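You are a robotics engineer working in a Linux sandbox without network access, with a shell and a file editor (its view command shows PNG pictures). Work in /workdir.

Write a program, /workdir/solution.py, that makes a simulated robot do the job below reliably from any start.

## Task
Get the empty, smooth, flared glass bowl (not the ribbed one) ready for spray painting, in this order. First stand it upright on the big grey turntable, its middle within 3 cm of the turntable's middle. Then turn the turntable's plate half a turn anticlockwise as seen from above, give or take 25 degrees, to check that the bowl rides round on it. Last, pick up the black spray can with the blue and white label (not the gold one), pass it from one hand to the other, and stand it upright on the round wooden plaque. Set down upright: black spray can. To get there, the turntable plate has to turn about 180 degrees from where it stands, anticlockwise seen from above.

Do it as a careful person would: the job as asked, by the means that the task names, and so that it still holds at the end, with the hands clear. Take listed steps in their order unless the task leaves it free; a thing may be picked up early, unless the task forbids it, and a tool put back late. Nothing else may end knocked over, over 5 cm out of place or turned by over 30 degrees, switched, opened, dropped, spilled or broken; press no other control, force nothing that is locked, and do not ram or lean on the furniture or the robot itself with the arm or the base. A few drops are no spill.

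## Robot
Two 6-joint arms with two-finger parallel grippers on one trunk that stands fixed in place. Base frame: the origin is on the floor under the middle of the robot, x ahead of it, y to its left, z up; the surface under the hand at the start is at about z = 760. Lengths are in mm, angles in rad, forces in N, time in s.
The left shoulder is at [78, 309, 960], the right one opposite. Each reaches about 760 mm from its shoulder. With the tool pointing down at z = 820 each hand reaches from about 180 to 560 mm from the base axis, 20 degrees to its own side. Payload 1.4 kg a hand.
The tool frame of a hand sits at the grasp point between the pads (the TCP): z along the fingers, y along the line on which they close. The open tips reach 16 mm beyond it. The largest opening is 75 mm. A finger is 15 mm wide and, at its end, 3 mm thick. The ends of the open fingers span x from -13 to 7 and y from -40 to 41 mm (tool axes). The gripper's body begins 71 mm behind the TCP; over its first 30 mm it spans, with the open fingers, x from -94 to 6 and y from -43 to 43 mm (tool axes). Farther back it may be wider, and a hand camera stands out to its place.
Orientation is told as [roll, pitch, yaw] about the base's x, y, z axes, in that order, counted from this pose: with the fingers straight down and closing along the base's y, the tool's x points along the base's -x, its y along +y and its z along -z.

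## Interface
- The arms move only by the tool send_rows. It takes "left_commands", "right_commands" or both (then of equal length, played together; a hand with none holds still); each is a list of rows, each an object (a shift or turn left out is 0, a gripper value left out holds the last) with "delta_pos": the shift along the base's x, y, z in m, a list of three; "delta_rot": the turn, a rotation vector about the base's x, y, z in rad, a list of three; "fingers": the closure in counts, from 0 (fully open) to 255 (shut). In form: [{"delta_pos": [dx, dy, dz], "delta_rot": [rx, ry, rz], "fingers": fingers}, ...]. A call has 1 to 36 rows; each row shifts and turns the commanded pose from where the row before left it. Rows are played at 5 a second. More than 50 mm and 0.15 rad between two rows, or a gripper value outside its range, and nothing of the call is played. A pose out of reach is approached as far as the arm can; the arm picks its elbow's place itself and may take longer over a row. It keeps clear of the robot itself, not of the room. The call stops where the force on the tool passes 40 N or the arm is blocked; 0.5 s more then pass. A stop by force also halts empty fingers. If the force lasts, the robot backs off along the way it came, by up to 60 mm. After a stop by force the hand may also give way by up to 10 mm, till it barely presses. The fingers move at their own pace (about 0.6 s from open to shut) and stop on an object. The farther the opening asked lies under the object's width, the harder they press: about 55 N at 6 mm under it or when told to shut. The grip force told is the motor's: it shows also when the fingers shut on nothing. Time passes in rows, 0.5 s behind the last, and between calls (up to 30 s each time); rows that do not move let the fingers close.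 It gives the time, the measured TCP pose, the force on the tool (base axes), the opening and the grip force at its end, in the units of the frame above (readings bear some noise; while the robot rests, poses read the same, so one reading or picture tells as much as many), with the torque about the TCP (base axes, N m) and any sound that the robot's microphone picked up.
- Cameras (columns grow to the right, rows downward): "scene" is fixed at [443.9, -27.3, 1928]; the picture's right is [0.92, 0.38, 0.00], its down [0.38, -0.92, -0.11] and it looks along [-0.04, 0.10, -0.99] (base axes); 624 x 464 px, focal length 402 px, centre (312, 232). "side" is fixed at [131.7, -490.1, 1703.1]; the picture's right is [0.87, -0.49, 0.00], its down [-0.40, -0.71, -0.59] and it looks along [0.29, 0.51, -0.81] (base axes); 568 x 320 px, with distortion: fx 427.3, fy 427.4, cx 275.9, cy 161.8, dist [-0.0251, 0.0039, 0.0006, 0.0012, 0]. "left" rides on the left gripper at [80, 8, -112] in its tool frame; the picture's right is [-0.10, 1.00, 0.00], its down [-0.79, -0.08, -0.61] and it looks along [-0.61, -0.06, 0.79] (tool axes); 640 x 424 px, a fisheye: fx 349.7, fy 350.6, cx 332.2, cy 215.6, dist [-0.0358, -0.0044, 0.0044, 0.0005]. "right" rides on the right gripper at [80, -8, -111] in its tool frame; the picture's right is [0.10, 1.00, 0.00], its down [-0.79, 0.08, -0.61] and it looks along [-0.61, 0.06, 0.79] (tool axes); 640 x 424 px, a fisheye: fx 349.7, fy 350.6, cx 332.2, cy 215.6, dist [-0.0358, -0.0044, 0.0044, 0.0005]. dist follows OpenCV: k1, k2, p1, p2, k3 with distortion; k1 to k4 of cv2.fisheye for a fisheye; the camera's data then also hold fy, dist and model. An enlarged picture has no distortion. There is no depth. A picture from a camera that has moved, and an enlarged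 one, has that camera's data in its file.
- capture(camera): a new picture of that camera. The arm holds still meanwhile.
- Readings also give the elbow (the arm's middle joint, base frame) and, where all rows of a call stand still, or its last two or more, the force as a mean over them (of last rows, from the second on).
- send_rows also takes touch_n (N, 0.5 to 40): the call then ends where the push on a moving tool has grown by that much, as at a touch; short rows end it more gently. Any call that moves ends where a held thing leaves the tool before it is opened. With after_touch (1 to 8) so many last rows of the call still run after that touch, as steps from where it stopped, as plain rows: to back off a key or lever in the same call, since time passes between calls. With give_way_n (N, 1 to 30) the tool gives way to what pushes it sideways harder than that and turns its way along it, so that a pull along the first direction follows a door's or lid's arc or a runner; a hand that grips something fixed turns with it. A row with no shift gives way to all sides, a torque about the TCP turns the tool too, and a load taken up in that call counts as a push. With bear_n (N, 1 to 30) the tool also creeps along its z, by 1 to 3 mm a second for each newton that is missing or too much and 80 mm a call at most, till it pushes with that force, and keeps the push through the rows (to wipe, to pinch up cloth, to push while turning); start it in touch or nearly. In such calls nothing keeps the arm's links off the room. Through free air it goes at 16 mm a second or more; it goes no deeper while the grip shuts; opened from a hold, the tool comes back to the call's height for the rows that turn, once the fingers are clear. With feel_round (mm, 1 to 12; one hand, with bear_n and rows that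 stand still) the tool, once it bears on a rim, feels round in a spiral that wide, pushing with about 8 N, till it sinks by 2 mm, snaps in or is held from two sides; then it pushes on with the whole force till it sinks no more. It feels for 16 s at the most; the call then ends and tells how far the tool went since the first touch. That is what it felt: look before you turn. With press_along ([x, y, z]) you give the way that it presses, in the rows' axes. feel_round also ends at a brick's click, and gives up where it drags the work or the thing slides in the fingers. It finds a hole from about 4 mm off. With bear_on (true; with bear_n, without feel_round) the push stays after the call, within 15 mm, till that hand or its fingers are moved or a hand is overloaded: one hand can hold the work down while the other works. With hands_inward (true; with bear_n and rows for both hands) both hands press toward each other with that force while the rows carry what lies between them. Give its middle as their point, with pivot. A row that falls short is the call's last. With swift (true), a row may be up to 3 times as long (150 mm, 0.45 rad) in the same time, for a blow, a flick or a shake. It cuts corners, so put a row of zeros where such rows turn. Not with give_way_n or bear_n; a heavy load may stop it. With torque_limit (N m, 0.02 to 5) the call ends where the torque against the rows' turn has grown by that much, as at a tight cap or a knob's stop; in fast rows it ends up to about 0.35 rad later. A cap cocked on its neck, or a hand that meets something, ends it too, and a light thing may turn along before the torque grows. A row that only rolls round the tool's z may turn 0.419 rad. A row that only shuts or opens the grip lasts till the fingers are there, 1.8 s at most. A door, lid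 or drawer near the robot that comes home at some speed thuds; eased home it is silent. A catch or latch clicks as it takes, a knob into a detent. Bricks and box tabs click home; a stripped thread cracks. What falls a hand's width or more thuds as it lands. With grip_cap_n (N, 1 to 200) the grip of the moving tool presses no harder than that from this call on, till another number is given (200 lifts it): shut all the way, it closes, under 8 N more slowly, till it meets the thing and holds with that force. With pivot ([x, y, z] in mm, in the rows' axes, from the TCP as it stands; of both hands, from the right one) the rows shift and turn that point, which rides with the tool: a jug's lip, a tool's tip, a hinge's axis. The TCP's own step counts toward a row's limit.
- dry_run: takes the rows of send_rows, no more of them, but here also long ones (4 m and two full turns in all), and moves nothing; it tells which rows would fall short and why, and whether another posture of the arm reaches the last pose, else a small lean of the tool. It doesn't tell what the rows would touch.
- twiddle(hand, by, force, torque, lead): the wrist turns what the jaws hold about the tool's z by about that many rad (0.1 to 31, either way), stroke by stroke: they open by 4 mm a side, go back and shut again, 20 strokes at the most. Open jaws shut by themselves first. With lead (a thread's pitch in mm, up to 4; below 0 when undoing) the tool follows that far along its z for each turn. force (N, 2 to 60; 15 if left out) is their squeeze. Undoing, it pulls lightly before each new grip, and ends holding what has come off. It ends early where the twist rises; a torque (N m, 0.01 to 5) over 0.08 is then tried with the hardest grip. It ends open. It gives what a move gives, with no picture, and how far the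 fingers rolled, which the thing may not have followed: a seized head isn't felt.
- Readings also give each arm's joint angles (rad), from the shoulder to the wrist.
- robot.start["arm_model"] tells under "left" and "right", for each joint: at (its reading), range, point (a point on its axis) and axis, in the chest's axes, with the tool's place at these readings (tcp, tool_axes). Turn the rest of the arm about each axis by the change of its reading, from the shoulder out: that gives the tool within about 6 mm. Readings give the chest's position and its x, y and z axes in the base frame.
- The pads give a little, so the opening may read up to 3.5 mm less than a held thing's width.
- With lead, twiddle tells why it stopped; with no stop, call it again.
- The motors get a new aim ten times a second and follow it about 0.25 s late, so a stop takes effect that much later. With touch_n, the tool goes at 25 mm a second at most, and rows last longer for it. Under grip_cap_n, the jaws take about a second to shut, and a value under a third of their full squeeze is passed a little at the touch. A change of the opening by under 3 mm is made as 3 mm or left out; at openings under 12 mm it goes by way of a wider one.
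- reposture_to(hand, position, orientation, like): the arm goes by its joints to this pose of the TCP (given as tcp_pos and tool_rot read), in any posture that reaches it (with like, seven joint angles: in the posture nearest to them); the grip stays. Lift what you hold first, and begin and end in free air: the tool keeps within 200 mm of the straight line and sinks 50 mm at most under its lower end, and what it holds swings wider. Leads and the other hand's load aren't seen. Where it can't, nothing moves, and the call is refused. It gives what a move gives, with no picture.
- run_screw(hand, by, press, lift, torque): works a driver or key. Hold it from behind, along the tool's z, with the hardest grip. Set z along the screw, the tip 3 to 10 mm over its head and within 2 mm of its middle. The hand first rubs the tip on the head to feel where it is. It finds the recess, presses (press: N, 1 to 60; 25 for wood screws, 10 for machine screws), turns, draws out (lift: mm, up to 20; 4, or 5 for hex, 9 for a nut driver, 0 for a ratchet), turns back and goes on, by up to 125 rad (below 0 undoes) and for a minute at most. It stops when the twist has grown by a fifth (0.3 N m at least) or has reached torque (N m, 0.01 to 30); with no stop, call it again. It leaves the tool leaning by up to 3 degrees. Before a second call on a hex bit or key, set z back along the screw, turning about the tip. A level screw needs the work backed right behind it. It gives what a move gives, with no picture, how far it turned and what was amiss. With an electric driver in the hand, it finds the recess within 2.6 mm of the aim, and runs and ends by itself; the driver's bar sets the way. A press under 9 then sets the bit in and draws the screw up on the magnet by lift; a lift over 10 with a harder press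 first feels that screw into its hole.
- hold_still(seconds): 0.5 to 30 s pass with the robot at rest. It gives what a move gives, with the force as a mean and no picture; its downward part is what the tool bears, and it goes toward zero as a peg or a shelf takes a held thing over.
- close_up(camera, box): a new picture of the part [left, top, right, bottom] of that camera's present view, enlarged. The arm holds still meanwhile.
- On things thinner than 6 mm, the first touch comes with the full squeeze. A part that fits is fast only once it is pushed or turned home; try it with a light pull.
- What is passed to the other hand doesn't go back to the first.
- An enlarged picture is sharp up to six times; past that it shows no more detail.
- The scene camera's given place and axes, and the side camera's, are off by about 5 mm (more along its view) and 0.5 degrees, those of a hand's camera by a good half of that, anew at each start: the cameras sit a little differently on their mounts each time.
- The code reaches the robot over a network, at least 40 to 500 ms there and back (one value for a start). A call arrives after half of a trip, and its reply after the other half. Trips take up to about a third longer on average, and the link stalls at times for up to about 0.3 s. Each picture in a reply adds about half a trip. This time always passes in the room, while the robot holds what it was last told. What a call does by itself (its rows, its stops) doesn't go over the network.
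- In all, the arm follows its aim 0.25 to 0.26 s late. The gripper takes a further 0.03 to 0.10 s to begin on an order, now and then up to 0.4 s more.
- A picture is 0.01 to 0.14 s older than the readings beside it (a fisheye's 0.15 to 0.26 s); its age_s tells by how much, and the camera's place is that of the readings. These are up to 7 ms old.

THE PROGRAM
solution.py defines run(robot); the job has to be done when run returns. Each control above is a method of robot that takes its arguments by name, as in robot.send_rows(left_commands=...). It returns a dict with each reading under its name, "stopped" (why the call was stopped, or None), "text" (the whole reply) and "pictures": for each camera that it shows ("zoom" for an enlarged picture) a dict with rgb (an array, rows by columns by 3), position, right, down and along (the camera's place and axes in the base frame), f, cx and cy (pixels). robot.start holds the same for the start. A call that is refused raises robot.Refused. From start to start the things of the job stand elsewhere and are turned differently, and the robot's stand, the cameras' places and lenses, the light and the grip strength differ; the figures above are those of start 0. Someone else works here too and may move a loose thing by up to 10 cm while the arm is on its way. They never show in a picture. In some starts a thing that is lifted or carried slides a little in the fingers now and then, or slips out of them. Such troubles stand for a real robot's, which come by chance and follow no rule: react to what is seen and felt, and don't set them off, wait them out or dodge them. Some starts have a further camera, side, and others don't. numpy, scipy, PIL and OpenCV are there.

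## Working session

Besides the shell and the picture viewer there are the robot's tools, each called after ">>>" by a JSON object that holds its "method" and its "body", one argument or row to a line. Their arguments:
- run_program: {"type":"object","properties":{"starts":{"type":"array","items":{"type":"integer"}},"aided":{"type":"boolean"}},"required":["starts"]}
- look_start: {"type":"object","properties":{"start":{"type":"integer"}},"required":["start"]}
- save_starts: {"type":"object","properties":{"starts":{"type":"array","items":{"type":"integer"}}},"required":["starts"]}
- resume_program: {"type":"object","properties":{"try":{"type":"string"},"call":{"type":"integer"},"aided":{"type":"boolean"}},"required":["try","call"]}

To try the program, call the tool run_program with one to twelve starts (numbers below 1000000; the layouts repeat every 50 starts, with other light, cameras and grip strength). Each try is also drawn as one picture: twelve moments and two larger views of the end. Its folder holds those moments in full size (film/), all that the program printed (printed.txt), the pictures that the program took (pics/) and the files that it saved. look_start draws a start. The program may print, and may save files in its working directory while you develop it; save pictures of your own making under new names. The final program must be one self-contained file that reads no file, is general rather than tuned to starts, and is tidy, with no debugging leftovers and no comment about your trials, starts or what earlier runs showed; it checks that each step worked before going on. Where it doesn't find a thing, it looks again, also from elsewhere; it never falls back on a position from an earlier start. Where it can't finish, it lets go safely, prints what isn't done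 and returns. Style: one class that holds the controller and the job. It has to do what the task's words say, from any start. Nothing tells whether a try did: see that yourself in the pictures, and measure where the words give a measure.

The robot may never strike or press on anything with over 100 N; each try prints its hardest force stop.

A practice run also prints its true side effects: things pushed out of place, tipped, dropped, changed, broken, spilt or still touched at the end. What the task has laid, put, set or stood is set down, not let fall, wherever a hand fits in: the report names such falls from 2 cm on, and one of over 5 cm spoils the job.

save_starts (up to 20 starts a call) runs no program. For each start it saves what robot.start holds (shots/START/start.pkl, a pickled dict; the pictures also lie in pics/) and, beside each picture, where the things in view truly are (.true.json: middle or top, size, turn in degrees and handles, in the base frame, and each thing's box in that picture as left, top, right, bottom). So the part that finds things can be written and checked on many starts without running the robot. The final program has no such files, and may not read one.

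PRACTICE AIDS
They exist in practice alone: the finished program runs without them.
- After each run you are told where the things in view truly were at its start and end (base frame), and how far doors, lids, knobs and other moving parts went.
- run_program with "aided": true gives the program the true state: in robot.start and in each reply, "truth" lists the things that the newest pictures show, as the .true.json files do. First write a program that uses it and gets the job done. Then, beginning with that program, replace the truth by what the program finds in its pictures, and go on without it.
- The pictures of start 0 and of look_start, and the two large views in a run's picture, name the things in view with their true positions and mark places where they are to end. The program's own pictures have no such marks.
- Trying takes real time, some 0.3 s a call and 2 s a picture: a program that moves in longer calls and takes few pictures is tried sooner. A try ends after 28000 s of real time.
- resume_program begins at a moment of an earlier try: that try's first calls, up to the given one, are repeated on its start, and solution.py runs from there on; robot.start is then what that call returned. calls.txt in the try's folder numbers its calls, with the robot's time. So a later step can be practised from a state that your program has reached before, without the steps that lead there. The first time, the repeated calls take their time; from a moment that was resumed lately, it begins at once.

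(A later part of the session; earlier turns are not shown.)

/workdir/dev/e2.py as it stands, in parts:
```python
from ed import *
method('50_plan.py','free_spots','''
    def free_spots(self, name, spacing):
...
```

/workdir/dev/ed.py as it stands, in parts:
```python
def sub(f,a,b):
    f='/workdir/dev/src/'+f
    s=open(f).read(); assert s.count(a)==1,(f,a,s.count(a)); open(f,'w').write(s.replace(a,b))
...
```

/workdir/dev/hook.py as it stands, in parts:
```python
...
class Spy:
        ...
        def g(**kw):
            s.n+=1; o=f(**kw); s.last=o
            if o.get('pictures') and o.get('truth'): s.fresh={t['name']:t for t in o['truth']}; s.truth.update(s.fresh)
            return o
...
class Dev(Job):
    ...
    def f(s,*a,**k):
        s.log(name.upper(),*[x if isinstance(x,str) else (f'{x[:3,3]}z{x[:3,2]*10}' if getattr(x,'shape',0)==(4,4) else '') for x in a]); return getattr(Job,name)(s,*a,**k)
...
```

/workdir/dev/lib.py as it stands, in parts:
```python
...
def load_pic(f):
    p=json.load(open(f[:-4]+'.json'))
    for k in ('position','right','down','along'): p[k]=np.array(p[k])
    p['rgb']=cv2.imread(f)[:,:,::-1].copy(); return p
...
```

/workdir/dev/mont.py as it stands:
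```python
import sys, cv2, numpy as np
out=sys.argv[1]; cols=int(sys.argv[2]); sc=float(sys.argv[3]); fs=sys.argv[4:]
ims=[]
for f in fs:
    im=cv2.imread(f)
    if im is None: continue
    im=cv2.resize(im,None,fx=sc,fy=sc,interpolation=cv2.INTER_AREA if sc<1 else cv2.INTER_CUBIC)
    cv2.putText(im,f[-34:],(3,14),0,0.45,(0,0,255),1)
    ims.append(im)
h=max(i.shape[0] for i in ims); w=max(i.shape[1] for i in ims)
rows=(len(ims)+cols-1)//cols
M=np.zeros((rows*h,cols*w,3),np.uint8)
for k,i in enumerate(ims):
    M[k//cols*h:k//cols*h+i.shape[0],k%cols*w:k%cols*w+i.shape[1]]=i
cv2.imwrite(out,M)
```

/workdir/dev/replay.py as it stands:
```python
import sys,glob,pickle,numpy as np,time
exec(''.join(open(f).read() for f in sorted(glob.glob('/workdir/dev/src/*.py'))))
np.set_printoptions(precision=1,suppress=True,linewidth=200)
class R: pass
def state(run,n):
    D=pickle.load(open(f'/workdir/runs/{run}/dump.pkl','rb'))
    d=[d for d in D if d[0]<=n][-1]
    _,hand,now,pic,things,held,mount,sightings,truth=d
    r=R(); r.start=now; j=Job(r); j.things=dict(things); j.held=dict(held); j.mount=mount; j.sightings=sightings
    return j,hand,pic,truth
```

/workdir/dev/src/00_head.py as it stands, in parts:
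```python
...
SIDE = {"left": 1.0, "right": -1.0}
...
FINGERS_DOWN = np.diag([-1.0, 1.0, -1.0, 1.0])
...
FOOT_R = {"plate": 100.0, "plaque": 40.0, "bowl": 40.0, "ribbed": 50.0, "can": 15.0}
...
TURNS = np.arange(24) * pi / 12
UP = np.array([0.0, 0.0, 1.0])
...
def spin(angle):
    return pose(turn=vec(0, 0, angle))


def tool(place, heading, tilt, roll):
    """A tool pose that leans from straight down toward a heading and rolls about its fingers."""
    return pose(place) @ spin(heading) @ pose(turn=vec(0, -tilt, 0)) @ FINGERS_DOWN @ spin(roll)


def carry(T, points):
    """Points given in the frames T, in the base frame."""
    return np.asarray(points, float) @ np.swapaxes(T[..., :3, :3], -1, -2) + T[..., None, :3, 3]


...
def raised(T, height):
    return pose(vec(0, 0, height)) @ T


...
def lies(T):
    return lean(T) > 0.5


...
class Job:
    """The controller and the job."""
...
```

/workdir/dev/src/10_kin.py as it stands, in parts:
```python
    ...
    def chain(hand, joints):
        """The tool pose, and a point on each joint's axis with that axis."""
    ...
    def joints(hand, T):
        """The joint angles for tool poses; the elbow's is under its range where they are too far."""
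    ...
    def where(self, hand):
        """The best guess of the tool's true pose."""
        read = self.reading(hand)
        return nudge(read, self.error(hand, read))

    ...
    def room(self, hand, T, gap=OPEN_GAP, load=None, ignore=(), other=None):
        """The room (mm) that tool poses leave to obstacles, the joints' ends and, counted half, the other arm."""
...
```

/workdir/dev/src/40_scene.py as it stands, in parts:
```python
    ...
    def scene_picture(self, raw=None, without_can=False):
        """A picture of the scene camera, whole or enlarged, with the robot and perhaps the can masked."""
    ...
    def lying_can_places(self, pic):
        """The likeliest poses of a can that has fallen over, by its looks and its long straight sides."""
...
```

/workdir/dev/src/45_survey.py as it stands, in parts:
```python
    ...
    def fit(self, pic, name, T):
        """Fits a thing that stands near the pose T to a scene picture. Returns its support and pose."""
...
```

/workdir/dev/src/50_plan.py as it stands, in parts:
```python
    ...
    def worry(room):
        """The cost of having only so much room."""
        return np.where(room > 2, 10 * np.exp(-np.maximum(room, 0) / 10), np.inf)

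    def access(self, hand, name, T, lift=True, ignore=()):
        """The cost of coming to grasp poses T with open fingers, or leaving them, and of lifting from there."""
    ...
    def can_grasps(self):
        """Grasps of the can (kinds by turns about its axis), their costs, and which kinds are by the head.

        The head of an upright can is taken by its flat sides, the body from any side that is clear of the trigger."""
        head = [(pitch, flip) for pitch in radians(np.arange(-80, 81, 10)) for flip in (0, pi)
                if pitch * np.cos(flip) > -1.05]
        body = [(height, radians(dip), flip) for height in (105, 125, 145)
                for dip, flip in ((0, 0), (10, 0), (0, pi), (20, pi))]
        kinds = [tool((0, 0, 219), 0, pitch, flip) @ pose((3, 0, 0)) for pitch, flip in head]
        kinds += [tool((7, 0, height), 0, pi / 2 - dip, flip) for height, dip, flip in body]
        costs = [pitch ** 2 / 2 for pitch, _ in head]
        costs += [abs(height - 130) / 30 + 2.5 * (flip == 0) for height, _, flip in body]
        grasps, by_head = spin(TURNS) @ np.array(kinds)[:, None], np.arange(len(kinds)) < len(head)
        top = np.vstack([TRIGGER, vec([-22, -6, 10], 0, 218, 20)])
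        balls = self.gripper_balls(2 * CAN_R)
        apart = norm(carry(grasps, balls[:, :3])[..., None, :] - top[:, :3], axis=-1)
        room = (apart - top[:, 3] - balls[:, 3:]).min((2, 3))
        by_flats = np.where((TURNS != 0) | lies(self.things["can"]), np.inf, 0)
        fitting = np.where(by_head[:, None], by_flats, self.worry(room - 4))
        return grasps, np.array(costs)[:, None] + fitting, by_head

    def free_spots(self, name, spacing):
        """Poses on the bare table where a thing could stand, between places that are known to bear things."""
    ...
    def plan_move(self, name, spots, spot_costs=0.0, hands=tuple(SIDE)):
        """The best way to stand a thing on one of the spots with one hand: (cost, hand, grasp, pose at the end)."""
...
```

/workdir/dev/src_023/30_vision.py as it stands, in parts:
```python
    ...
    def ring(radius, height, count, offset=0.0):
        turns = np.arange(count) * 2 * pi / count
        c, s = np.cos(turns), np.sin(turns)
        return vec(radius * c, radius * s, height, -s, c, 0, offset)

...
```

>>> {"method": "run_program", "body": {
  "starts": [100,103,106,107,109,110],
  "aided": true
}}

```text
start 100: the program ran to its end; ended at 356 s after 203 calls; force stops 0; side effects: none; picture: runs/025_start100/film.png
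truly, at the start (base frame, mm): flared bowl middle [665.0, 94.0, 807.0], turned 68.0 degrees; turntable top [678.0, -192.0, 786.0], turned -90.0 degrees; turntable plate middle [678.0, -192.0, 782.0], turned to 0.0 degrees (shut 0.0, open 360.0); black spray paint can middle [328.0, 215.0, 873.0], turned -43.0 degrees; round wooden plaque middle [455.0, -229.0, 766.0], turned 119.0 degrees; black can trigger middle [306.0, 236.0, 960.0], turned to -0.0 degrees (shut 0.0, open 17.0)
truly, at the end (base frame, mm): flared bowl middle [665.0, 94.0, 807.0], turned 68.0 degrees; turntable top [678.0, -192.0, 786.0], turned -90.0 degrees; turntable plate middle [678.0, -192.0, 782.0], turned to 0.0 degrees (shut 0.0, open 360.0); black spray paint can middle [453.0, -220.0, 885.0], turned -120.0 degrees; round wooden plaque middle [455.0, -229.0, 766.0], turned 119.0 degrees
truly, parts that move: turntable plate turns from 0 (shut) to 360 (open) degrees: 0 at the start, 0 to 0 on the way, 0 at the end; black can trigger turns from 0 (shut) to 17 (open) degrees: -0 at the start, -0 to -0 on the way, -0 at the end; outlet switch turns from -14 (shut) to 14 (open) degrees: 14 at the start, 14 to 14 on the way, 14 at the end; wire stand turns from 0 (shut) to 60 (open) degrees: -0 at the start, -0 to -0 on the way, -0 at the end; loaded glue stick slides from 0 (shut) to 100 (open) mm: 30 at the start, 30 to 30 on the way, 30 at the end; glue gun trigger turns from 0 (shut) to 18 (open) degrees: -0 at the start, -0 to -0 on the way, -0 at the end
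Setback: the can has slipped out of the left hand.
Setback: the left arm is held back.
Done.

start 103: the program ran to its end; ended at 163 s after 106 calls; force stops 0; side effects: black paint tipped; picture: runs/025_start103/film.png
truly, at the start (base frame, mm): flared bowl middle [577.0, 38.0, 807.0], turned -113.0 degrees; turntable top [578.0, -242.0, 786.0], turned -90.0 degrees; turntable plate middle [578.0, -242.0, 782.0], turned to 0.0 degrees (shut 0.0, open 360.0); black spray paint can middle [367.0, 41.0, 873.0], turned -95.0 degrees; round wooden plaque middle [295.0, -181.0, 766.0], turned -33.0 degrees; black can trigger middle [370.0, 72.0, 960.0], turned to -0.0 degrees (shut 0.0, open 17.0); ribbed bowl middle [588.0, 302.0, 804.0], turned -90.0 degrees; bag of wooden balls middle [596.0, 322.0, 776.0], its own corners [[530.0, 280.0, 774.0], [593.0, 245.0, 770.0], [657.0, 353.0, 802.0], [593.0, 389.0, 805.0]], 86% lying open
truly, at the end (base frame, mm): flared bowl middle [577.0, 38.0, 807.0], turned -113.0 degrees; turntable top [579.0, -243.0, 786.0], turned -92.0 degrees; turntable plate middle [579.0, -243.0, 782.0], turned to -2.4 degrees (shut 0.0, open 360.0); black spray paint can middle [453.0, -157.0, 793.0], turned 137.0 degrees; round wooden plaque middle [293.0, -179.0, 766.0], turned -33.0 degrees
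truly, parts that move: turntable plate turns from 0 (shut) to 360 (open) degrees: 0 at the start, -2.4 to 0 on the way, -2.4 at the end; black can trigger turns from 0 (shut) to 17 (open) degrees: -0 at the start, -0 to -0 on the way, -0 at the end; outlet switch turns from -14 (shut) to 14 (open) degrees: 14 at the start, 14 to 14 on the way, 14 at the end
Setback: the can has slipped out of the left hand.
Setback: neither hand can stand the can up.
Setback: neither hand can stand the can up.
Setback: neither hand can stand the can up.
Setback: neither hand can stand the can up.
Not done: the can is not passed over and stood on the plaque.

start 106: the program ran to its end; ended at 184 s after 108 calls; force stops 0; side effects: black paint tipped; picture: runs/025_start106/film.png
truly, at the start (base frame, mm): flared bowl middle [724.0, 125.0, 807.0], turned 177.0 degrees; turntable top [678.0, -192.0, 786.0], turned -90.0 degrees; turntable plate middle [678.0, -192.0, 782.0], turned to 0.0 degrees (shut 0.0, open 360.0); black spray paint can middle [356.0, 223.0, 873.0], turned 86.0 degrees; round wooden plaque middle [399.0, -9.0, 766.0], turned -14.0 degrees; black can trigger middle [354.0, 192.0, 960.0], turned to -0.0 degrees (shut 0.0, open 17.0)
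truly, at the end (base frame, mm): flared bowl middle [724.0, 125.0, 807.0], turned 177.0 degrees; turntable top [678.0, -192.0, 786.0], turned -90.0 degrees; turntable plate middle [678.0, -192.0, 782.0], turned to 0.0 degrees (shut 0.0, open 360.0); black spray paint can middle [540.0, 24.0, 798.0], turned 103.0 degrees; round wooden plaque middle [399.0, -9.0, 766.0], turned -14.0 degrees
truly, parts that move: turntable plate turns from 0 (shut) to 360 (open) degrees: 0 at the start, 0 to 0 on the way, 0 at the end; black can trigger turns from 0 (shut) to 17 (open) degrees: -0 at the start, -0 to -0 on the way, -0 at the end
Setback: the can has slipped out of the right hand.
Setback: neither hand can stand the can up.
Setback: neither hand can stand the can up.
Setback: neither hand can stand the can up.
Setback: neither hand can stand the can up.
Not done: the can is not passed over and stood on the plaque.

start 107: the program ran to its end; ended at 182 s after 105 calls; force stops 0; side effects: black paint tipped; black paint was dropped, not set down; picture: runs/025_start107/film.png
truly, at the start (base frame, mm): flared bowl middle [526.0, 142.0, 807.0], turned 172.0 degrees; turntable top [528.0, -142.0, 786.0], turned -90.0 degrees; turntable plate middle [528.0, -142.0, 782.0], turned to 0.0 degrees (shut 0.0, open 360.0); black spray paint can middle [212.0, 146.0, 873.0], turned -15.0 degrees; round wooden plaque middle [298.0, -115.0, 766.0], turned -36.0 degrees; black can trigger middle [182.0, 154.0, 960.0], turned to -0.0 degrees (shut 0.0, open 17.0); ribbed bowl middle [538.0, 402.0, 804.0], turned -90.0 degrees; bag of wooden balls middle [546.0, 422.0, 776.0], its own corners [[480.0, 380.0, 774.0], [543.0, 345.0, 770.0], [607.0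, 453.0, 802.0], [543.0, 489.0, 805.0]], 86% lying open; sanding block middle [445.0, -485.0, 775.0], turned -15.0 degrees; outlet switch middle [572.0, -410.0, 798.0], turned to 14.0 degrees (shut -14.0, open 14.0)
truly, at the end (base frame, mm): flared bowl middle [526.0, 142.0, 807.0], turned 172.0 degrees; turntable top [528.0, -142.0, 786.0], turned -139.0 degrees; turntable plate middle [528.0, -142.0, 782.0], turned to -49.2 degrees (shut 0.0, open 360.0); black spray paint can middle [422.0, 52.0, 793.0], turned 94.0 degrees; round wooden plaque middle [298.0, -115.0, 766.0], turned -36.0 degrees
truly, parts that move: turntable plate turns from 0 (shut) to 360 (open) degrees: 0 at the start, -49.2 to 0 on the way, -49.2 at the end; black can trigger turns from 0 (shut) to 17 (open) degrees: -0 at the start, -0 to -0 on the way, -0 at the end; outlet switch turns from -14 (shut) to 14 (open) degrees: 14 at the start, 14 to 14 on the way, 14 at the end; wire stand turns from 0 (shut) to 60 (open) degrees: -0 at the start, -0 to -0 on the way, -0 at the end; loaded glue stick slides from 0 (shut) to 100 (open) mm: 30 at the start, 30 to 30 on the way, 30 at the end; glue gun trigger turns from 0 (shut) to 18 (open) degrees: -0 at the start, -0 to -0 on the way, -0 at the end
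Setback: the can has slipped out of the left hand.
Setback: the left arm is held back.
Setback: neither hand can stand the can up.
Setback: neither hand can stand the can up.
Setback: neither hand can stand the can up.
Setback: neither hand can stand the can up.
Not done: the can is not passed over and stood on the plaque.

start 109: the program ran to its end; ended at 344 s after 196 calls; force stops 0; side effects: none; picture: runs/025_start109/film.png
truly, at the start (base frame, mm): flared bowl middle [626.0, 18.0, 807.0], turned 109.0 degrees; turntable top [628.0, -242.0, 786.0], turned -90.0 degrees; turntable plate middle [628.0, -242.0, 782.0], turned to 0.0 degrees (shut 0.0, open 360.0); black spray paint can middle [439.0, 123.0, 873.0], turned 162.0 degrees; round wooden plaque middle [381.0, -60.0, 766.0], turned 166.0 degrees; black can trigger middle [468.0, 113.0, 960.0], turned to -0.0 degrees (shut 0.0, open 17.0); ribbed bowl middle [638.0, 302.0, 804.0], turned -90.0 degrees; bag of wooden balls middle [646.0, 322.0, 776.0], its own corners [[580.0, 280.0, 774.0], [643.0, 245.0, 770.0], [707.0, 353.0, 802.0], [643.0, 389.0, 805.0]], 86% lying open
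truly, at the end (base frame, mm): flared bowl middle [626.0, 18.0, 807.0], turned 109.0 degrees; turntable top [629.0, -243.0, 786.0], turned -18.0 degrees; turntable plate middle [629.0, -243.0, 782.0], turned to 72.7 degrees (shut 0.0, open 360.0); black spray paint can middle [382.0, -58.0, 885.0], turned -59.0 degrees; round wooden plaque middle [388.0, -58.0, 766.0], turned 174.0 degrees
truly, parts that move: turntable plate turns from 0 (shut) to 360 (open) degrees: 0 at the start, 0 to 72.8 on the way, 72.7 at the end; black can trigger turns from 0 (shut) to 17 (open) degrees: -0 at the start, -0 to -0 on the way, -0 at the end; outlet switch turns from -14 (shut) to 14 (open) degrees: 14 at the start, 14 to 14 on the way, 14 at the end; wire stand turns from 0 (shut) to 60 (open) degrees: -0 at the start, -0 to -0 on the way, -0 at the end; glue gun trigger turns from 0 (shut) to 18 (open) degrees: -0 at the start, -0 to -0 on the way, -0 at the end; loaded glue stick slides from 0 (shut) to 100 (open) mm: 30 at the start, 30 to 30 on the way, 30 at the end
Setback: the can has slipped out of the left hand.
Done.

start 110: the program ran to its end; ended at 374 s after 221 calls; force stops 0; side effects: none; picture: runs/025_start110/film.png
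truly, at the start (base frame, mm): flared bowl middle [595.0, 178.0, 807.0], turned 8.0 degrees; turntable top [578.0, -142.0, 786.0], turned -90.0 degrees; turntable plate middle [578.0, -142.0, 782.0], turned to 0.0 degrees (shut 0.0, open 360.0); black spray paint can middle [413.0, 154.0, 873.0], turned -160.0 degrees; round wooden plaque middle [373.0, -123.0, 766.0], turned 7.0 degrees; black can trigger middle [442.0, 165.0, 960.0], turned to -0.0 degrees (shut 0.0, open 17.0); ribbed bowl middle [588.0, 402.0, 804.0], turned -90.0 degrees; bag of wooden balls middle [596.0, 422.0, 776.0], its own corners [[530.0, 380.0, 774.0], [593.0, 345.0, 770.0], [657.0, 453.0, 802.0], [593.0, 489.0, 805.0]], 86% lying open
truly, at the end (base frame, mm): flared bowl middle [595.0, 178.0, 807.0], turned 8.0 degrees; turntable top [578.0, -142.0, 786.0], turned -90.0 degrees; turntable plate middle [578.0, -142.0, 782.0], turned to -0.4 degrees (shut 0.0, open 360.0); black spray paint can middle [373.0, -125.0, 885.0], turned -90.0 degrees; round wooden plaque middle [373.0, -125.0, 766.0], turned 8.0 degrees
truly, parts that move: turntable plate turns from 0 (shut) to 360 (open) degrees: 0 at the start, -0.4 to 0 on the way, -0.4 at the end; black can trigger turns from 0 (shut) to 17 (open) degrees: -0 at the start, -0 to -0 on the way, -0 at the end; outlet switch turns from -14 (shut) to 14 (open) degrees: 14 at the start, 14 to 14 on the way, 14 at the end; wire stand turns from 0 (shut) to 60 (open) degrees: -0 at the start, -0 to -0 on the way, -0 at the end; loaded glue stick slides from 0 (shut) to 100 (open) mm: 30 at the start, 30 to 30 on the way, 30 at the end; glue gun trigger turns from 0 (shut) to 18 (open) degrees: -0 at the start, -0 to -0 on the way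, -0 at the end
Setback: the can has slipped out of the right hand.
Setback: the can is not where it was seen.
Done.
```

```bash
cd /workdir/runs && python3 ../dev/mont.py ../tmp/m.png 2 1.2 $(for r in 103 106 107; do ls 025_start$r/pics/*scene.png | tail -1; done) $(ls 025_start109/pics/*scene.png | sed -n 4p); for r in 100 107 109 110; do echo == $r;  awk '/TOPPLE/{f=1} f{print}' 025_start$r/log.txt | grep -v 'INSPECT can sup 0.[0-3]' | awk '{print; n++} n>32{exit}' | cut -c1-175; done
```

```text
== 100
#47 t101 TOPPLE 8 26.4200520659636
#48 t106   l 20r  at [426. 122. 978.] miss [0.8 0.7 0.1] [ 0.4 -0.4 -0.1] B5.5/6.8 F [-6.  0. -6.] w 37.5  
#49 t108   l 5r f0 at [423. 118. 983.] moved [-2.7 -4.3  5.1] [-1.6  0.7  0. ] B5.5/3.2 F [-2.  0. -4.] w 75.0 the can has slipped out of the left hand 
#49 t108 SAY Setback: the can has slipped out of the left hand.
#50 t110   l 5r  at [424. 118. 983.] miss [0.1 0.  0.1] [0. 0. 0.] B0.0/4.1 F [-2.  0. -2.] w 75.0  
#51 t113   l 12r  at [ 460.  146. 1030.] miss [30.4 -8.  -0. ] [-2.3 -7.7 -0. ] B0.0/0.1 F [ 7. -2.  3.] w 75.0  
#51 t113 SAY Setback: the left arm is held back.
#52 t120   l 29r  at [ 142.  529. 1110.] miss [-0.4 -1.8  1.3] [ 0.4 -0.2 -0.2] B0.0/-0.5 F [2. 1. 3.] w 75.0  
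#52 t120 SURVEY
#54 t120 INSPECT plate sup 0.93 at [ 679.9 -192.   786. ] | vs true [1.9 0.  0. ] tilt 0.0/None z0
#62 t120 INSPECT can sup 0.71 at [355.3 112.4 793. ] | vs true [ 4.3  1.7 -0. ] tilt 90.0/90 z746.0 dyaw 1
#63 t120 INSPECT plaque sup 0.90 at [ 456.3 -228.3  760. ] | vs true [1.3 0.7 0. ] tilt 0.0/0 z760.0
#64 t120 INSPECT bowl sup 0.64 at [668.1  96.9 760. ] | vs true [3.1 2.9 0. ] tilt 0.0/0 z760.0
#65 t120 TURN 0.0 true 0.0 left 3
#65 t120 MOVE_CAN
#65 t120 TAKE left can [  0.   7. 105.]z[ 0.   9.8 -1.7]
#66 t145   l 34r  at [456. 162. 848.] miss [ 1.2 -1.5  0.3] [-0.2 -0.3  0.1] B0.0/-0.6 F [-6.  1.  0.] w 75.0  
#68 t145 SIGHT left can sup 0.85 change [ 1.7 -3.8 12.5] [-0.3  2.1  1.1] err [1.4 3.1 9.9] [0.1 2.7 3.9] | vs true [ 4.3  1.7 -0. ] tilt 90.0/90 z746.0 dyaw 1
#69 t147   l 2r  at [453. 168. 831.] miss [-0.9  0.5 -4.4] [0.2 0.8 0.1] B0.0/-1.4 F [10. -2. -1.] w 75.0  
#70 t148   l 1r  at [453. 168. 834.] miss [-0.7  0.1 -1.3] [-0.  -0.1 -0. ] B0.0/0.5 F [ 6. -1. -0.] w 75.0  
#71 t150   l 8r  at [451. 164. 818.] miss [ 1.4 -1.2  5.2] [-0.3 -0.8 -0.2] B0.0/-0.2 F [-1.  1.  1.] w 75.0  
#73 t151 SIGHT left can sup 0.92 change [-6.2 -0.9  3. ] [0.4 0.4 0.4] err [-4.7  2.1 12.1] [0.4 2.9 4.3] | vs true [ 4.3  1.7 -0. ] tilt 90.0/90 z746.0 dyaw 1
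#74 t153   l 2r  at [453. 166. 806.] miss [-2.5 -0.2 -3. ] [ 0.3  0.7 -0.1] B0.0/0.6 F [-6.  1.  0.] w 75.0  
#75 t154   l 1r  at [456. 167. 806.] miss [-0.1  0.9 -3.1] [-0.  0. -0.] B0.0/1.8 F [ 3. -2. -2.] w 75.0  
#76 t155   l 1r  at [456. 165. 811.] miss [ 0.8 -1.4  1.6] [-0.  -0.1 -0.3] B0.0/0.3 F [-9.  2. -0.] w 75.0  
#77 t157   l 10r  at [452. 163. 778.] miss [ 1.5 -0.6  4. ] [-0.1 -0.3  0.2] B0.0/-1.2 F [1. 0. 2.] w 75.0  
#79 t158 SIGHT left can sup 1.00 REJECTED change [-0.  -0.  -0.1] [ 0. -0. -0.] err [-4.8  2.1 12.1] [0.4 2.8 4.3] | vs true [ 3.3  3.7 -0. ] tilt 90.0/90 z746.0 dyaw 1
#83 t163   l 5r f255 at [451. 166. 776.] moved [-1.4  1.5 -0.6] [ 0.4  0.3 -0.1] B0.0/-2.5 F [ 3. -0.  5.] w 63.5  
#83 t163 LIFT left
#84 t165   l 5r  at [450. 165. 777.] miss [-0.7 -0.3  1.1] [-0.   0.2 -0. ] B5.5/2.2 F [ 0.  0. -0.] w 63.5  
#85 t168   l 10r  at [450. 166. 797.] miss [-0.5  0.6 -8.7] [-0.1  0.5 -0. ] B5.5/5.1 F [ 7. -1. -0.] w 65.5  
#86 t169   l 2r  at [450. 165. 802.] miss [-0.8 -0.1 -3.4] [0.3 0.4 0.1] B5.5/6.1 F [12. -1. -8.] w 65.5  
#86 t169 BRING left [390.  85. 760.]z[ 0.  0. 10.]
== 107
#48 t100 TOPPLE 8 347.8120881050809
#49 t105   l 20r  at [382.  58. 983.] miss [ 0.5 -1.8  1.6] [-0.3 -0.3 -0.3] B5.5/5.9 F [-10.   5.  -9.] w 37.6  
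#50 t107   l 5r f0 at [378.  58. 987.] moved [-4.3 -1.   3.8] [-0.6  1.2  0. ] B5.5/1.7 F [ 0. -1. -0.] w 74.5 the can has slipped out of the left hand 
#50 t107 SAY Setback: the can has slipped out of the left hand.
#51 t108   l 5r  at [378.  58. 987.] miss [0.  0.  0.1] [0. 0. 0.] B0.0/2.3 F [ 1.  0. -1.] w 74.5  
#52 t111   l 12r  at [ 433.   56. 1045.] miss [ 46.5 -24.2   2.9] [ -5.9 -11.2   0.3] B0.0/-5.6 F [-11.   4.  -8.] w 74.5  
#52 t111 SAY Setback: the left arm is held back.
#53 t119   l 30r  at [ 119.  545. 1112.] miss [-13.3   6.6  -2.9] [-3.8 -1.5 -0.2] B0.0/3.8 F [1. 2. 2.] w 74.5  
#53 t119 SURVEY
#55 t119 INSPECT plate sup 0.94 at [ 527.6 -143.4  786. ] | vs true [-0.4 -1.4  0. ] tilt 0.0/None z0
#63 t119 INSPECT can sup 0.76 at [313.3  44.5 793. ] | vs true [ 4.6 -0.8 -0. ] tilt 90.0/90 z756.0 dyaw 179
#64 t119 INSPECT plaque sup 0.93 at [ 298.5 -115.7  760. ] | vs true [ 0.5 -0.7 -0. ] tilt 0.0/0 z760.0
#65 t119 INSPECT bowl sup 0.78 at [527.8 140.3 760. ] | vs true [ 1.8 -1.7  0. ] tilt 0.0/0 z760.0
#66 t119 TURN -48.7 true -49.2 left 3
#66 t119 MOVE_CAN
#66 t119 SAY Setback: neither hand can stand the can up.
#66 t119 SURVEY
#68 t119 INSPECT plate sup 0.95 at [ 527.7 -143.4  786. ] | vs true [-0.3 -1.4  0. ] tilt 0.0/None z0
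#76 t119 INSPECT can sup 0.76 at [313.3  44.5 793. ] | vs true [ 4.6 -0.7 -0. ] tilt 90.0/90 z756.0 dyaw 179
#77 t119 INSPECT plaque sup 0.92 at [ 298.5 -115.7  760. ] | vs true [ 0.5 -0.7 -0. ] tilt 0.0/0 z760.0
#78 t119 INSPECT bowl sup 0.79 at [527.8 140.3 760. ] | vs true [ 1.8 -1.7  0. ] tilt 0.0/0 z760.0
#79 t119 TURN -48.7 true -49.2 left 3
#79 t119 MOVE_CAN
#79 t119 SAY Setback: neither hand can stand the can up.
#79 t119 SURVEY
#81 t119 INSPECT plate sup 0.94 at [ 527.6 -143.4  786. ] | vs true [-0.4 -1.4  0. ] tilt 0.0/None z0
#89 t119 INSPECT can sup 0.76 at [313.3  44.5 793. ] | vs true [ 4.6 -0.7 -0. ] tilt 90.0/90 z756.0 dyaw 179
#90 t119 INSPECT plaque sup 0.93 at [ 298.5 -115.7  760. ] | vs true [ 0.5 -0.7 -0. ] tilt 0.0/0 z760.0
#91 t119 INSPECT bowl sup 0.79 at [527.8 140.4 760. ] | vs true [ 1.8 -1.6  0. ] tilt 0.0/0 z760.0
#92 t119 TURN -48.7 true -49.2 left 3
#92 t119 MOVE_CAN
#92 t119 SAY Setback: neither hand can stand the can up.
#92 t119 SURVEY
== 109
#47 t96 TOPPLE 8 284.7369552058747
#48 t101   l 20r  at [ 404. -145.  994.] miss [0.2 2.3 7.7] [-0.3 -0.5 -0.2] B5.5/5.0 F [-3.  8. -5.] w 37.6  
#49 t103   l 5r f0 at [ 408. -147. 1005.] moved [ 4.5 -1.9 11.7] [-0.7 -1.9  0.6] B5.5/2.2 F [-2.  4. -2.] w 74.5 the can has slipped out of the left hand 
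#49 t103 SAY Setback: the can has slipped out of the left hand.
#50 t105   l 5r  at [ 408. -147. 1005.] miss [ 0.  -0.1  0.1] [-0.   0.  -0.2] B0.0/1.8 F [-2.  3. -2.] w 74.5  
#51 t108   l 12r  at [ 367. -137. 1043.] miss [ 2.5 -1.8 -2.6] [ 0.1 -0.6  0.2] B0.0/-0.4 F [ 2. -4. -0.] w 74.5  
#52 t116   l 30r  at [ 240.  519. 1124.] miss [-0.4  1.1  0.5] [ 0.3 -0.1  0.1] B0.0/-1.1 F [5. 2. 6.] w 74.5  
#53 t118   l 6r  at [ 138.  536. 1110.] moved [-101.4   16.9  -13.9] [-1.5 -7.2 19.6] B0.0/0.7 F [0. 2. 5.] w 74.5  
#53 t118 SURVEY
#55 t118 INSPECT plate sup 0.94 at [ 625.8 -238.8  786. ] | vs true [-3.2  4.2  0. ] tilt 0.0/None z0
#63 t118 INSPECT can sup 0.78 at [ 495.7 -189.9  793. ] | vs true [-3.3  2.6  0. ] tilt 90.0/90 z746.0 dyaw 1
#64 t118 INSPECT plaque sup 0.94 at [383.1 -54.7 760. ] | vs true [-4.9  3.3  0. ] tilt 0.0/0 z760.0
#65 t118 INSPECT bowl sup 0.67 at [622.2  22.5 760. ] | vs true [-3.8  4.5  0. ] tilt 0.0/0 z760.0
#66 t118 TURN 71.6 true 72.7 left 3
#66 t118 MOVE_CAN
#66 t118 TAKE right can [  6.1   3.5 125. ]z[ 8.1  4.7 -3.4]
#67 t139   r 22r  at [ 372. -250.  850.] miss [ 0.1 -0.1 -0.6] [-0.1 -0.  -0. ] B0.0/0.1 F [-0. -1.  2.] w 75.1  
#69 t140 SIGHT right can sup 0.80 change [4.9 3.8 5.4] [ 0.   0.4 -0.1] err [-2.6  1.1 -2.6] [-2.5  2.2  1.8] | vs true [-3.3  2.6  0. ] tilt 90.0/90 z746.0 dyaw 1
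#70 t142   r 1r  at [ 366. -253.  843.] miss [-1.4  0.9 -1.9] [0.1 0.2 0.2] B0.0/0.5 F [ 4.  2. -2.] w 75.1  
#71 t144   r 8r  at [ 372. -249.  822.] miss [-1.3 -1.  -0.5] [0.  0.2 0. ] B0.0/0.0 F [-1. -1.  0.] w 75.1  
#73 t145 SIGHT right can sup 0.83 change [-0.2  0.1 -0. ] [ 0.1 -0.2  0.2] err [-2.9  1.1 -2.5] [-2.4  2.   2. ] | vs true [-3.3  2.6  0. ] tilt 90.0/90 z746.0 dyaw 1
#74 t148   r 10r  at [ 385. -240.  788.] miss [ 0.6 -0.  -0.2] [-0.2 -0.1 -0.2] B0.0/0.4 F [-2. -1.  1.] w 75.1  
#76 t149 SIGHT right can sup 0.80 change [ 0.3  0.5 -0.3] [ 0.1 -0.1 -0. ] err [-2.8  1.  -2.9] [-2.4  1.8  2. ] | vs true [-3.3  2.6  0. ] tilt 90.0/90 z746.0 dyaw 1
#77 t152   r 5r f255 at [ 385. -240.  788.] moved [ 0.1  0.2 -0.1] [0. 0. 0.] B0.0/0.3 F [-2. -1.  2.] w 65.0  
#77 t152 LIFT right
#78 t154   r 5r  at [ 385. -239.  789.] miss [0.5 0.5 0.9] [ 0.1 -0.1  0. ] B5.5/5.7 F [-5. -1. -2.] w 65.0  
#79 t156   r 10r  at [ 384. -240.  815.] miss [-0.9 -0.4 -3.3] [-0.1  0.2 -0.1] B5.5/4.3 F [ 1. -1. -6.] w 65.0  
#79 t156 BRING right [435. 130. 760.]z[ 0.  0. 10.]
#80 t160   r 14r  at [ 405. -230.  836.] miss [-1.   0.7  1.5] [ 0.4 -0.   0. ] B5.5/5.1 F [-3. -1. -4.] w 65.0  
#82 t161 LOAD right can sup 0.82 change [ 1.3  0.9 -2. ] [-0.3  0.1 -0.4] | vs true [-1.7  4.5  0.1] tilt 84.2/84 z784.0 dyaw 4
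#83 t165   r 13r  at [ 437. -205.  849.] miss [-0.7  0.7 -0.2] [ 0.2 -0.2  0.2] B5.5/5.2 F [-4. -1. -5.] w 65.0  
#85 t166 LOAD right can sup 0.75 change [ 0.5 -0.5 -0.4] [-0.2  0.  -0.2] | vs true [-2.9  4.  -0.9] tilt 74.5/75 z782.0 dyaw 17
#86 t170   r 12r  at [ 460. -170.  866.] miss [-0.4  0.6 -0. ] [ 0.4  0.1 -0.2] B5.5/6.3 F [-3. -3. -6.] w 65.0  
== 110
#54 t106 TOPPLE 8 50.2725080762259
#55 t110   r 20r  at [427. -47. 994.] miss [-1.7  0.8 -1.3] [ 0.3 -0.1  0.1] B5.5/4.9 F [-7. -8. -8.] w 37.5  
#56 t112   r 5r f0 at [ 433.  -46. 1003.] moved [5.9 0.8 8.9] [ 0.1 -1.7 -0.5] B5.5/1.9 F [-0. -0. -3.] w 74.5 the can has slipped out of the right hand 
#56 t112 SAY Setback: the can has slipped out of the right hand.
#57 t114   r 5r  at [ 433.  -46. 1003.] miss [0.1 0.1 0.2] [0. 0. 0.] B0.0/1.3 F [ 0. -0. -3.] w 74.5  
#58 t117   r 12r  at [ 392.  -47. 1044.] miss [ 1.4  0.8 -1.1] [-0.2 -0.4 -0.1] B0.0/-0.6 F [ 2.  1. -1.] w 74.5  
#59 t123   r 26r  at [ 141. -528. 1115.] miss [-0.2  1.4  1.4] [-0.2 -0.   0.1] B0.0/-0.2 F [ 1.  1. -2.] w 74.5  
#59 t123 SURVEY
#61 t123 INSPECT plate sup 0.91 at [ 571.6 -156.5  786. ] | vs true [ -6.4 -14.5  -0. ] tilt 0.0/None z0
#69 t123 INSPECT can sup 0.77 at [176.1 130.7 793. ] | vs true [-7.3 -9.4 -0. ] tilt 90.0/90 z746.0 dyaw 0
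#70 t123 INSPECT plaque sup 0.85 at [ 365.  -138.2  760. ] | vs true [ -8.  -13.2   0. ] tilt 0.0/0 z760.0
#71 t123 INSPECT bowl sup 0.70 at [589.1 167.8 760. ] | vs true [ -5.9 -10.2   0. ] tilt 0.0/0 z760.0
#72 t123 TURN -0.3 true -0.4 left 3
#72 t123 MOVE_CAN
#72 t123 TAKE left can [  6.1   3.5 145. ]z[ 8.7  5.  -0. ]
#73 t144   l 21r  at [288. 240. 844.] miss [-0.5  0.5 -0.4] [ 0.1 -0.1 -0.2] B0.0/-0.7 F [-0.  1.  2.] w 75.0  
#75 t145 SIGHT left can sup 0.76 change [ 2.2  0.2 -0.3] [ 0.3 -0.1  0.2] err [-5.4 -7.5  1.4] [ 1.8 -0.2  1. ] | vs true [-7.3 -9.4 -0. ] tilt 90.0/90 z746.0 dyaw 0
#76 t148   l 8r  at [285. 239. 820.] miss [-0.2  0.1 -0.5] [0.1 0.1 0.3] B0.0/0.1 F [0. 0. 1.] w 75.0  
#78 t149 SIGHT left can sup 0.81 REJECTED change [-0.   0.1  0. ] [ 0.  0. -0.] err [-5.1 -7.4  1.2] [ 1.8 -0.2  1. ] | vs true [-7.3 -9.4 -0. ] tilt 90.0/90 z746.0 dyaw 0
#78 t149 SAY Setback: the can is not where it was seen.
#79 t151   l 5r  at [285. 239. 820.] miss [-0.1  0.  -0.1] [-0.1  0.1  0. ] B0.0/-0.3 F [1. 1. 2.] w 75.0  
#80 t154   l 12r  at [285. 239. 879.] miss [-1.2  0.1 -1.3] [0.1 0.4 0.1] B0.0/0.8 F [ 0.  0. -2.] w 75.0  
#81 t158   l 20r  at [ 147.  545. 1105.] miss [-0.9 -0.  -0. ] [ 0.   0.1 -0. ] B0.0/-0.2 F [ 1. -1. -2.] w 75.0  
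#81 t158 SURVEY
#83 t158 INSPECT plate sup 0.91 at [ 571.6 -156.5  786. ] | vs true [ -6.4 -14.5  -0. ] tilt 0.0/None z0
#91 t158 INSPECT can sup 0.78 at [176.  130.6 793. ] | vs true [-7.3 -9.5  0. ] tilt 90.0/90 z746.0 dyaw 0
#92 t158 INSPECT plaque sup 0.86 at [ 365.  -138.2  760. ] | vs true [ -8.  -13.2   0. ] tilt 0.0/0 z760.0
#93 t158 INSPECT bowl sup 0.69 at [589.2 167.8 760. ] | vs true [ -5.8 -10.1   0. ] tilt 0.0/0 z760.0
#94 t158 TURN -0.3 true -0.4 left 3
#94 t158 MOVE_CAN
#94 t158 TAKE left can [  6.1   3.5 145. ]z[ 8.7  5.  -0. ]
#95 t180   l 21r  at [286. 239. 844.] miss [-0.2 -0.3 -0.5] [-0.1  0.2  0. ] B0.0/-2.1 F [1. 0. 1.] w 75.0  
#97 t181 SIGHT left can sup 0.80 change [-5.7 -7.2  8.4] [-0.  -0.   0.2] err [-11.2 -14.7   9.7] [ 1.8 -0.2  1.2] | vs true [-7.3 -9.5  0. ] tilt 90.0/90 z746.0 dyaw 0
```

View /workdir/tmp/m.png

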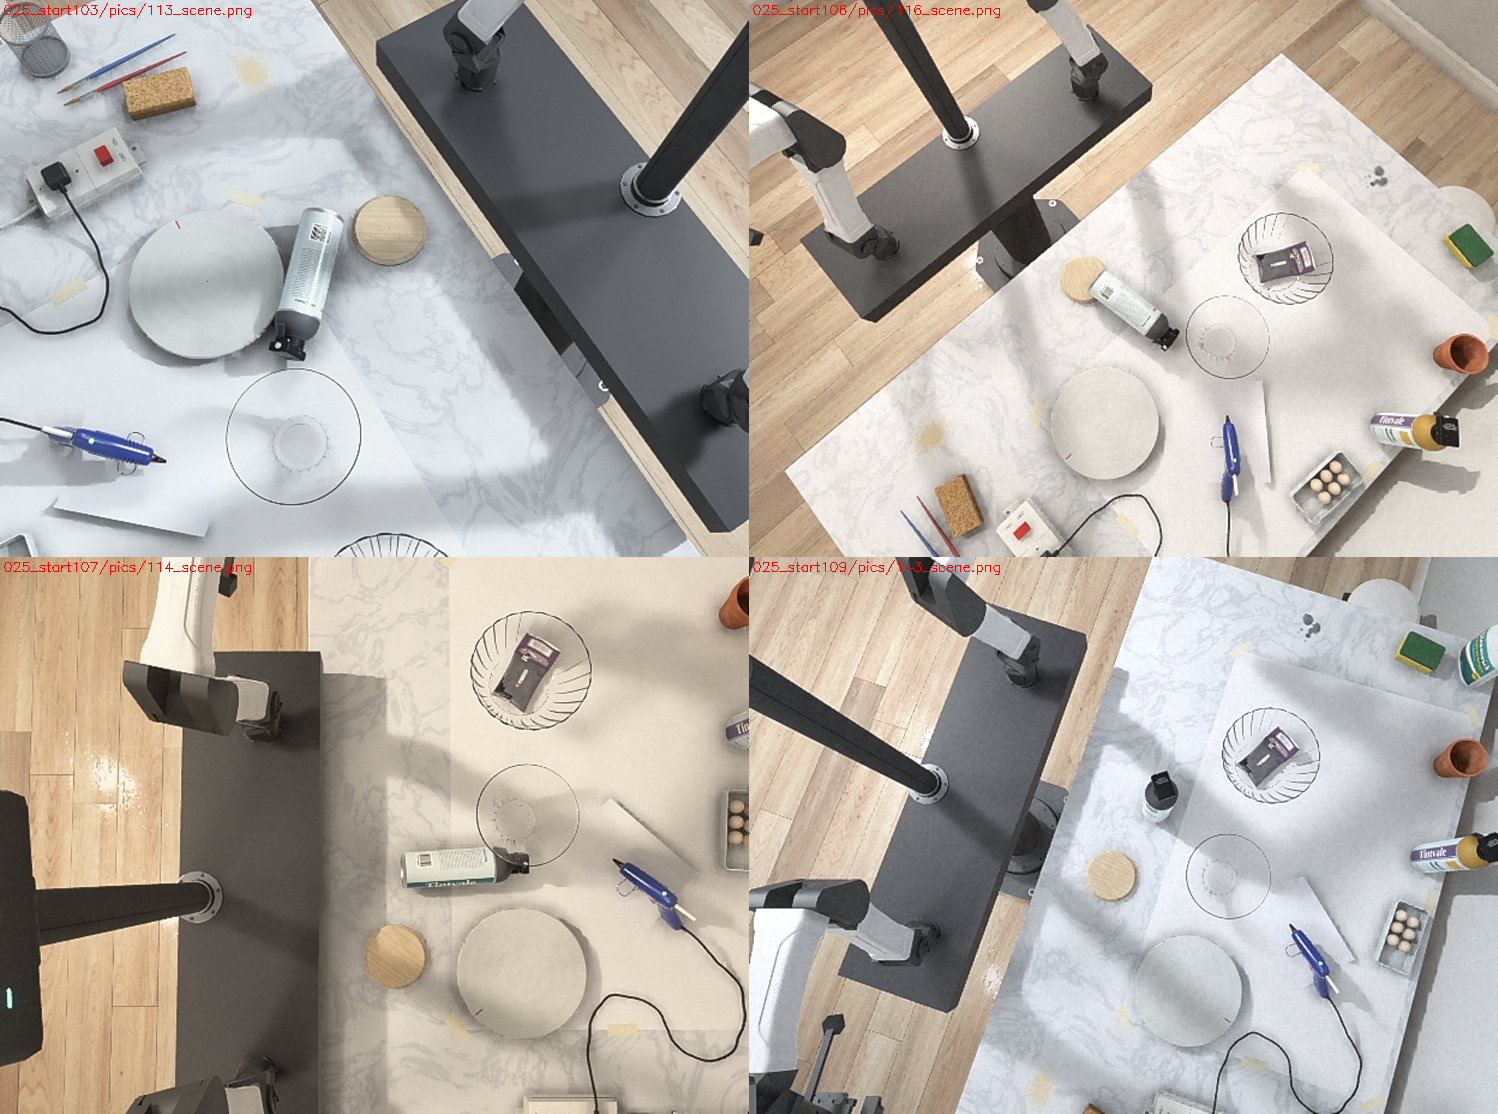

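```bash
cd /workdir/dev && cat > t45.py <<'E'
from replay import *
import re,lib
kinds=[(65,20,pi),(85,20,pi),(85,10,pi),(105,0,pi),(105,10,pi),(105,20,pi),(125,10,pi),(125,20,pi),(145,20,pi),(125,30,pi),(105,10,0),(125,0,0),(145,0,0),(145,-10,0),(125,10,0),(145,10,0)]
print(kinds)
for depth in (7,0):
  G=spin(TURNS)@np.array([tool((depth,0,h),0,pi/2-radians(d),f) for h,d,f in kinds])[:,None]
  for run in ['023_start104','024_start100','024_start103']+[f'025_start{s}' for s in (103,106,107)]:
    j,hand,_,truth=state(run,9999); j.held={h:None for h in SIDE}
    for h in SIDE:
        P=Job.chain(h,[1.25*SIDE[h],-0.35,1.65,1.25,0,0])[0]
        j.now[h+'_tcp_pos']=P[:3,3]; j.now[h+'_tool_rot']=Rotation.from_matrix((P@FINGERS_DOWN)[:3,:3]).as_euler('xyz')
    pic=j.overview=j.scene_picture(lib.load_pic(sorted(glob.glob(f'/workdir/runs/{run}/pics/*scene.png'))[-1]))
    j.footing=np.vstack([carry(T,j.ring(FOOT_R[name],0,12)[:,:3])[:,:2] for name,T in j.things.items()])
    T=max([j.fit(pic,'can',T) for v,T in j.lying_can_places(pic)[:2]],key=lambda f:f[0])[1]
    j.things['can']=T; j.things['bowl']=j.things['plate'].copy()
    spots=j.free_spots('can',45); out=''
    for h in SIDE:
        take=j.access(h,'can',T@G).min(1); leave=j.access(h,'can',spots[:,None,None]@G,ignore=('plate','plaque')).min((0,2))
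        out+=f' {h[0]} '+''.join('X' if a<np.inf and b<np.inf else 't' if a<np.inf else 'l' if b<np.inf else '.' for a,b in zip(take,leave))
    print(depth,run,carry(T,[113*UP])[0],f'dir {np.degrees(np.arctan2(T[1,2],T[0,2])):5.0f} trig {-T[2,0]:.1f}',out,j.plan_move('can',spots)[:2])
E
python3 t45.py
```

```text
[(65, 20, 3.141592653589793), (85, 20, 3.141592653589793), (85, 10, 3.141592653589793), (105, 0, 3.141592653589793), (105, 10, 3.141592653589793), (105, 20, 3.141592653589793), (125, 10, 3.141592653589793), (125, 20, 3.141592653589793), (145, 20, 3.141592653589793), (125, 30, 3.141592653589793), (105, 10, 0), (125, 0, 0), (145, 0, 0), (145, -10, 0), (125, 10, 0), (145, 10, 0)]
7 023_start104 [ 361.7 -358.6  793. ] dir  -172 trig -0.9  l .l...l.lllllllll r tXttXXXXXXlll.ll (np.float64(6.178490054492594), 'right')
7 024_start100 [393.  189.2 793. ] dir    60 trig 0.9  l tXttXXXXXXXXXXXX r .l..llllllllllll (np.float64(7.550301795836224), 'left')
7 024_start103 [478.8  51.1 793. ] dir    70 trig 0.9  l tXttXXXXXXXXXXXX r .l..ll.lllllllll (np.float64(9.805861559590642), 'left')
7 025_start103 [ 438.8 -168.6  793. ] dir    46 trig -0.7  l .l..llllllllllll r .l..llllllllllll (inf, None)
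7 025_start106 [536.7  18.2 793. ] dir     9 trig 0.9  l .l..llllllllllll r .l..llllllllllll (inf, None)
7 025_start107 [425.3  51.8 793. ] dir     3 trig -1.0  l .l..llllllXXXtXl r .l..llllllllllll (inf, None)
0 023_start104 [ 361.7 -358.6  793. ] dir  -172 trig -0.9  l .l..llllllllllll r tXttXXXXXXlll.ll (np.float64(6.178490054492594), 'right')
0 024_start100 [393.  189.2 793. ] dir    60 trig 0.9  l tXttXXXXXXXXXXXX r .l..llllllllllll (np.float64(7.550301795836224), 'left')
0 024_start103 [478.8  51.1 793. ] dir    70 trig 0.9  l tXttXXXXXXXXXXXX r .l..llllllllllll (np.float64(9.805861559590642), 'left')
0 025_start103 [ 438.8 -168.6  793. ] dir    46 trig -0.7  l .l..lllXXXllllll r .l..llllllXXXXXX (inf, None)
0 025_start106 [536.7  18.2 793. ] dir     9 trig 0.9  l .l..llllllllllll r .l..llllllllllll (inf, None)
0 025_start107 [425.3  51.8 793. ] dir     3 trig -1.0  l .l..llllllXXXtXl r .l..lllllllXlXll (inf, None)
```

```bash
cd /workdir/dev && python3 - <<'E'
from ed import *
sub('50_plan.py','''        kinds += [tool((7, 0, height), 0, pi / 2 - dip, flip) for height, dip, flip in body]
''','''        kinds += [tool((0 if lying else 7, 0, height), 0, pi / 2 - dip, flip) for height, dip, flip in body]
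''')
sub('50_plan.py','''        head = [(pitch, flip) for pitch''','''        lying = lies(self.things["can"])
        head = [(pitch, flip) for pitch''')
sub('50_plan.py','''        by_flats = np.where((TURNS != 0) | lies(self.things["can"]), np.inf, 0)
        fitting = np.where(by_head[:, None], by_flats, self.worry(room - 4))
''','''        fitting = np.where(by_head[:, None], np.where((TURNS != 0) | lying, np.inf, 0), self.worry(room - 4))
''')
E
cat > t46.py <<'E'
from replay import *
import re,lib
for run in [f'025_start{s}' for s in (103,107)]:
    j,hand,_,truth=state(run,9999); j.held={h:None for h in SIDE}
    for h in SIDE:
        P=Job.chain(h,[1.25*SIDE[h],-0.35,1.65,1.25,0,0])[0]
        j.now[h+'_tcp_pos']=P[:3,3]; j.now[h+'_tool_rot']=Rotation.from_matrix((P@FINGERS_DOWN)[:3,:3]).as_euler('xyz')
    pic=j.overview=j.scene_picture(lib.load_pic(sorted(glob.glob(f'/workdir/runs/{run}/pics/*scene.png'))[-1]))
    j.footing=np.vstack([carry(T,j.ring(FOOT_R[name],0,12)[:,:3])[:,:2] for name,T in j.things.items()])
    T=max([j.fit(pic,'can',T) for v,T in j.lying_can_places(pic)[:2]],key=lambda f:f[0])[1]
    j.things['can']=T; j.things['bowl']=j.things['plate'].copy()
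    spots=j.free_spots('can',45)
    cw,re_=j.carry_way,j.reaches
    def c(hand,load,start,spot):
        r=cw(hand,load,start,spot); g=inv(load[1]); goal=raised(spot,30)@g
        print('  carry',hand,g[:3,3],r is not None,j.room(hand,np.array([start,goal]),66,load,('can',)),np.degrees(j.joints(hand,start)).round(),np.degrees(j.joints(hand,goal)).round()); return r
    def r_(*a,**k):
        r=re_(*a,**k); print('  reaches',r); return r
    j.carry_way,j.reaches=c,r_
    G,C,_=j.can_grasps(); print([(j.access(h,'can',T@G)+C).min(1)[-12:] for h in SIDE])
    print(run,j.plan_move('can',spots)[:2])
E
python3 t46.py
```

```text
[array([inf, inf, inf, inf, inf, inf, inf, 8.1, inf, inf, inf, 8.4]), array([11.1, 12.7,  inf,  inf, 10.6, 12.6,  inf,  inf, 11.4, 12.5,  inf,  inf])]
  carry left [ -0.  -0. 125.] True [ 3.7 30. ] [-49.  70.  33.  57. -18.  85.] [-55.  54.  76.  37.  69. 104.]
  reaches True
025_start103 (np.float64(9.149037496758117), 'left')
[array([6.6, 9.2, inf, inf, 6.2, 9.2, inf, inf, 7.6, inf, inf, inf]), array([11.1,  inf,  inf,  inf, 10.7,  inf,  inf,  inf,  inf,  inf,  inf,  inf])]
  carry left [  0.   0. 145.] True [30. 30.] [-26.  55.  60.  60.  -8. -30.] [-35.  41. 108. -59.  65.  -0.]
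  reaches True
025_start107 (np.float64(9.039074267210376), 'left')
```

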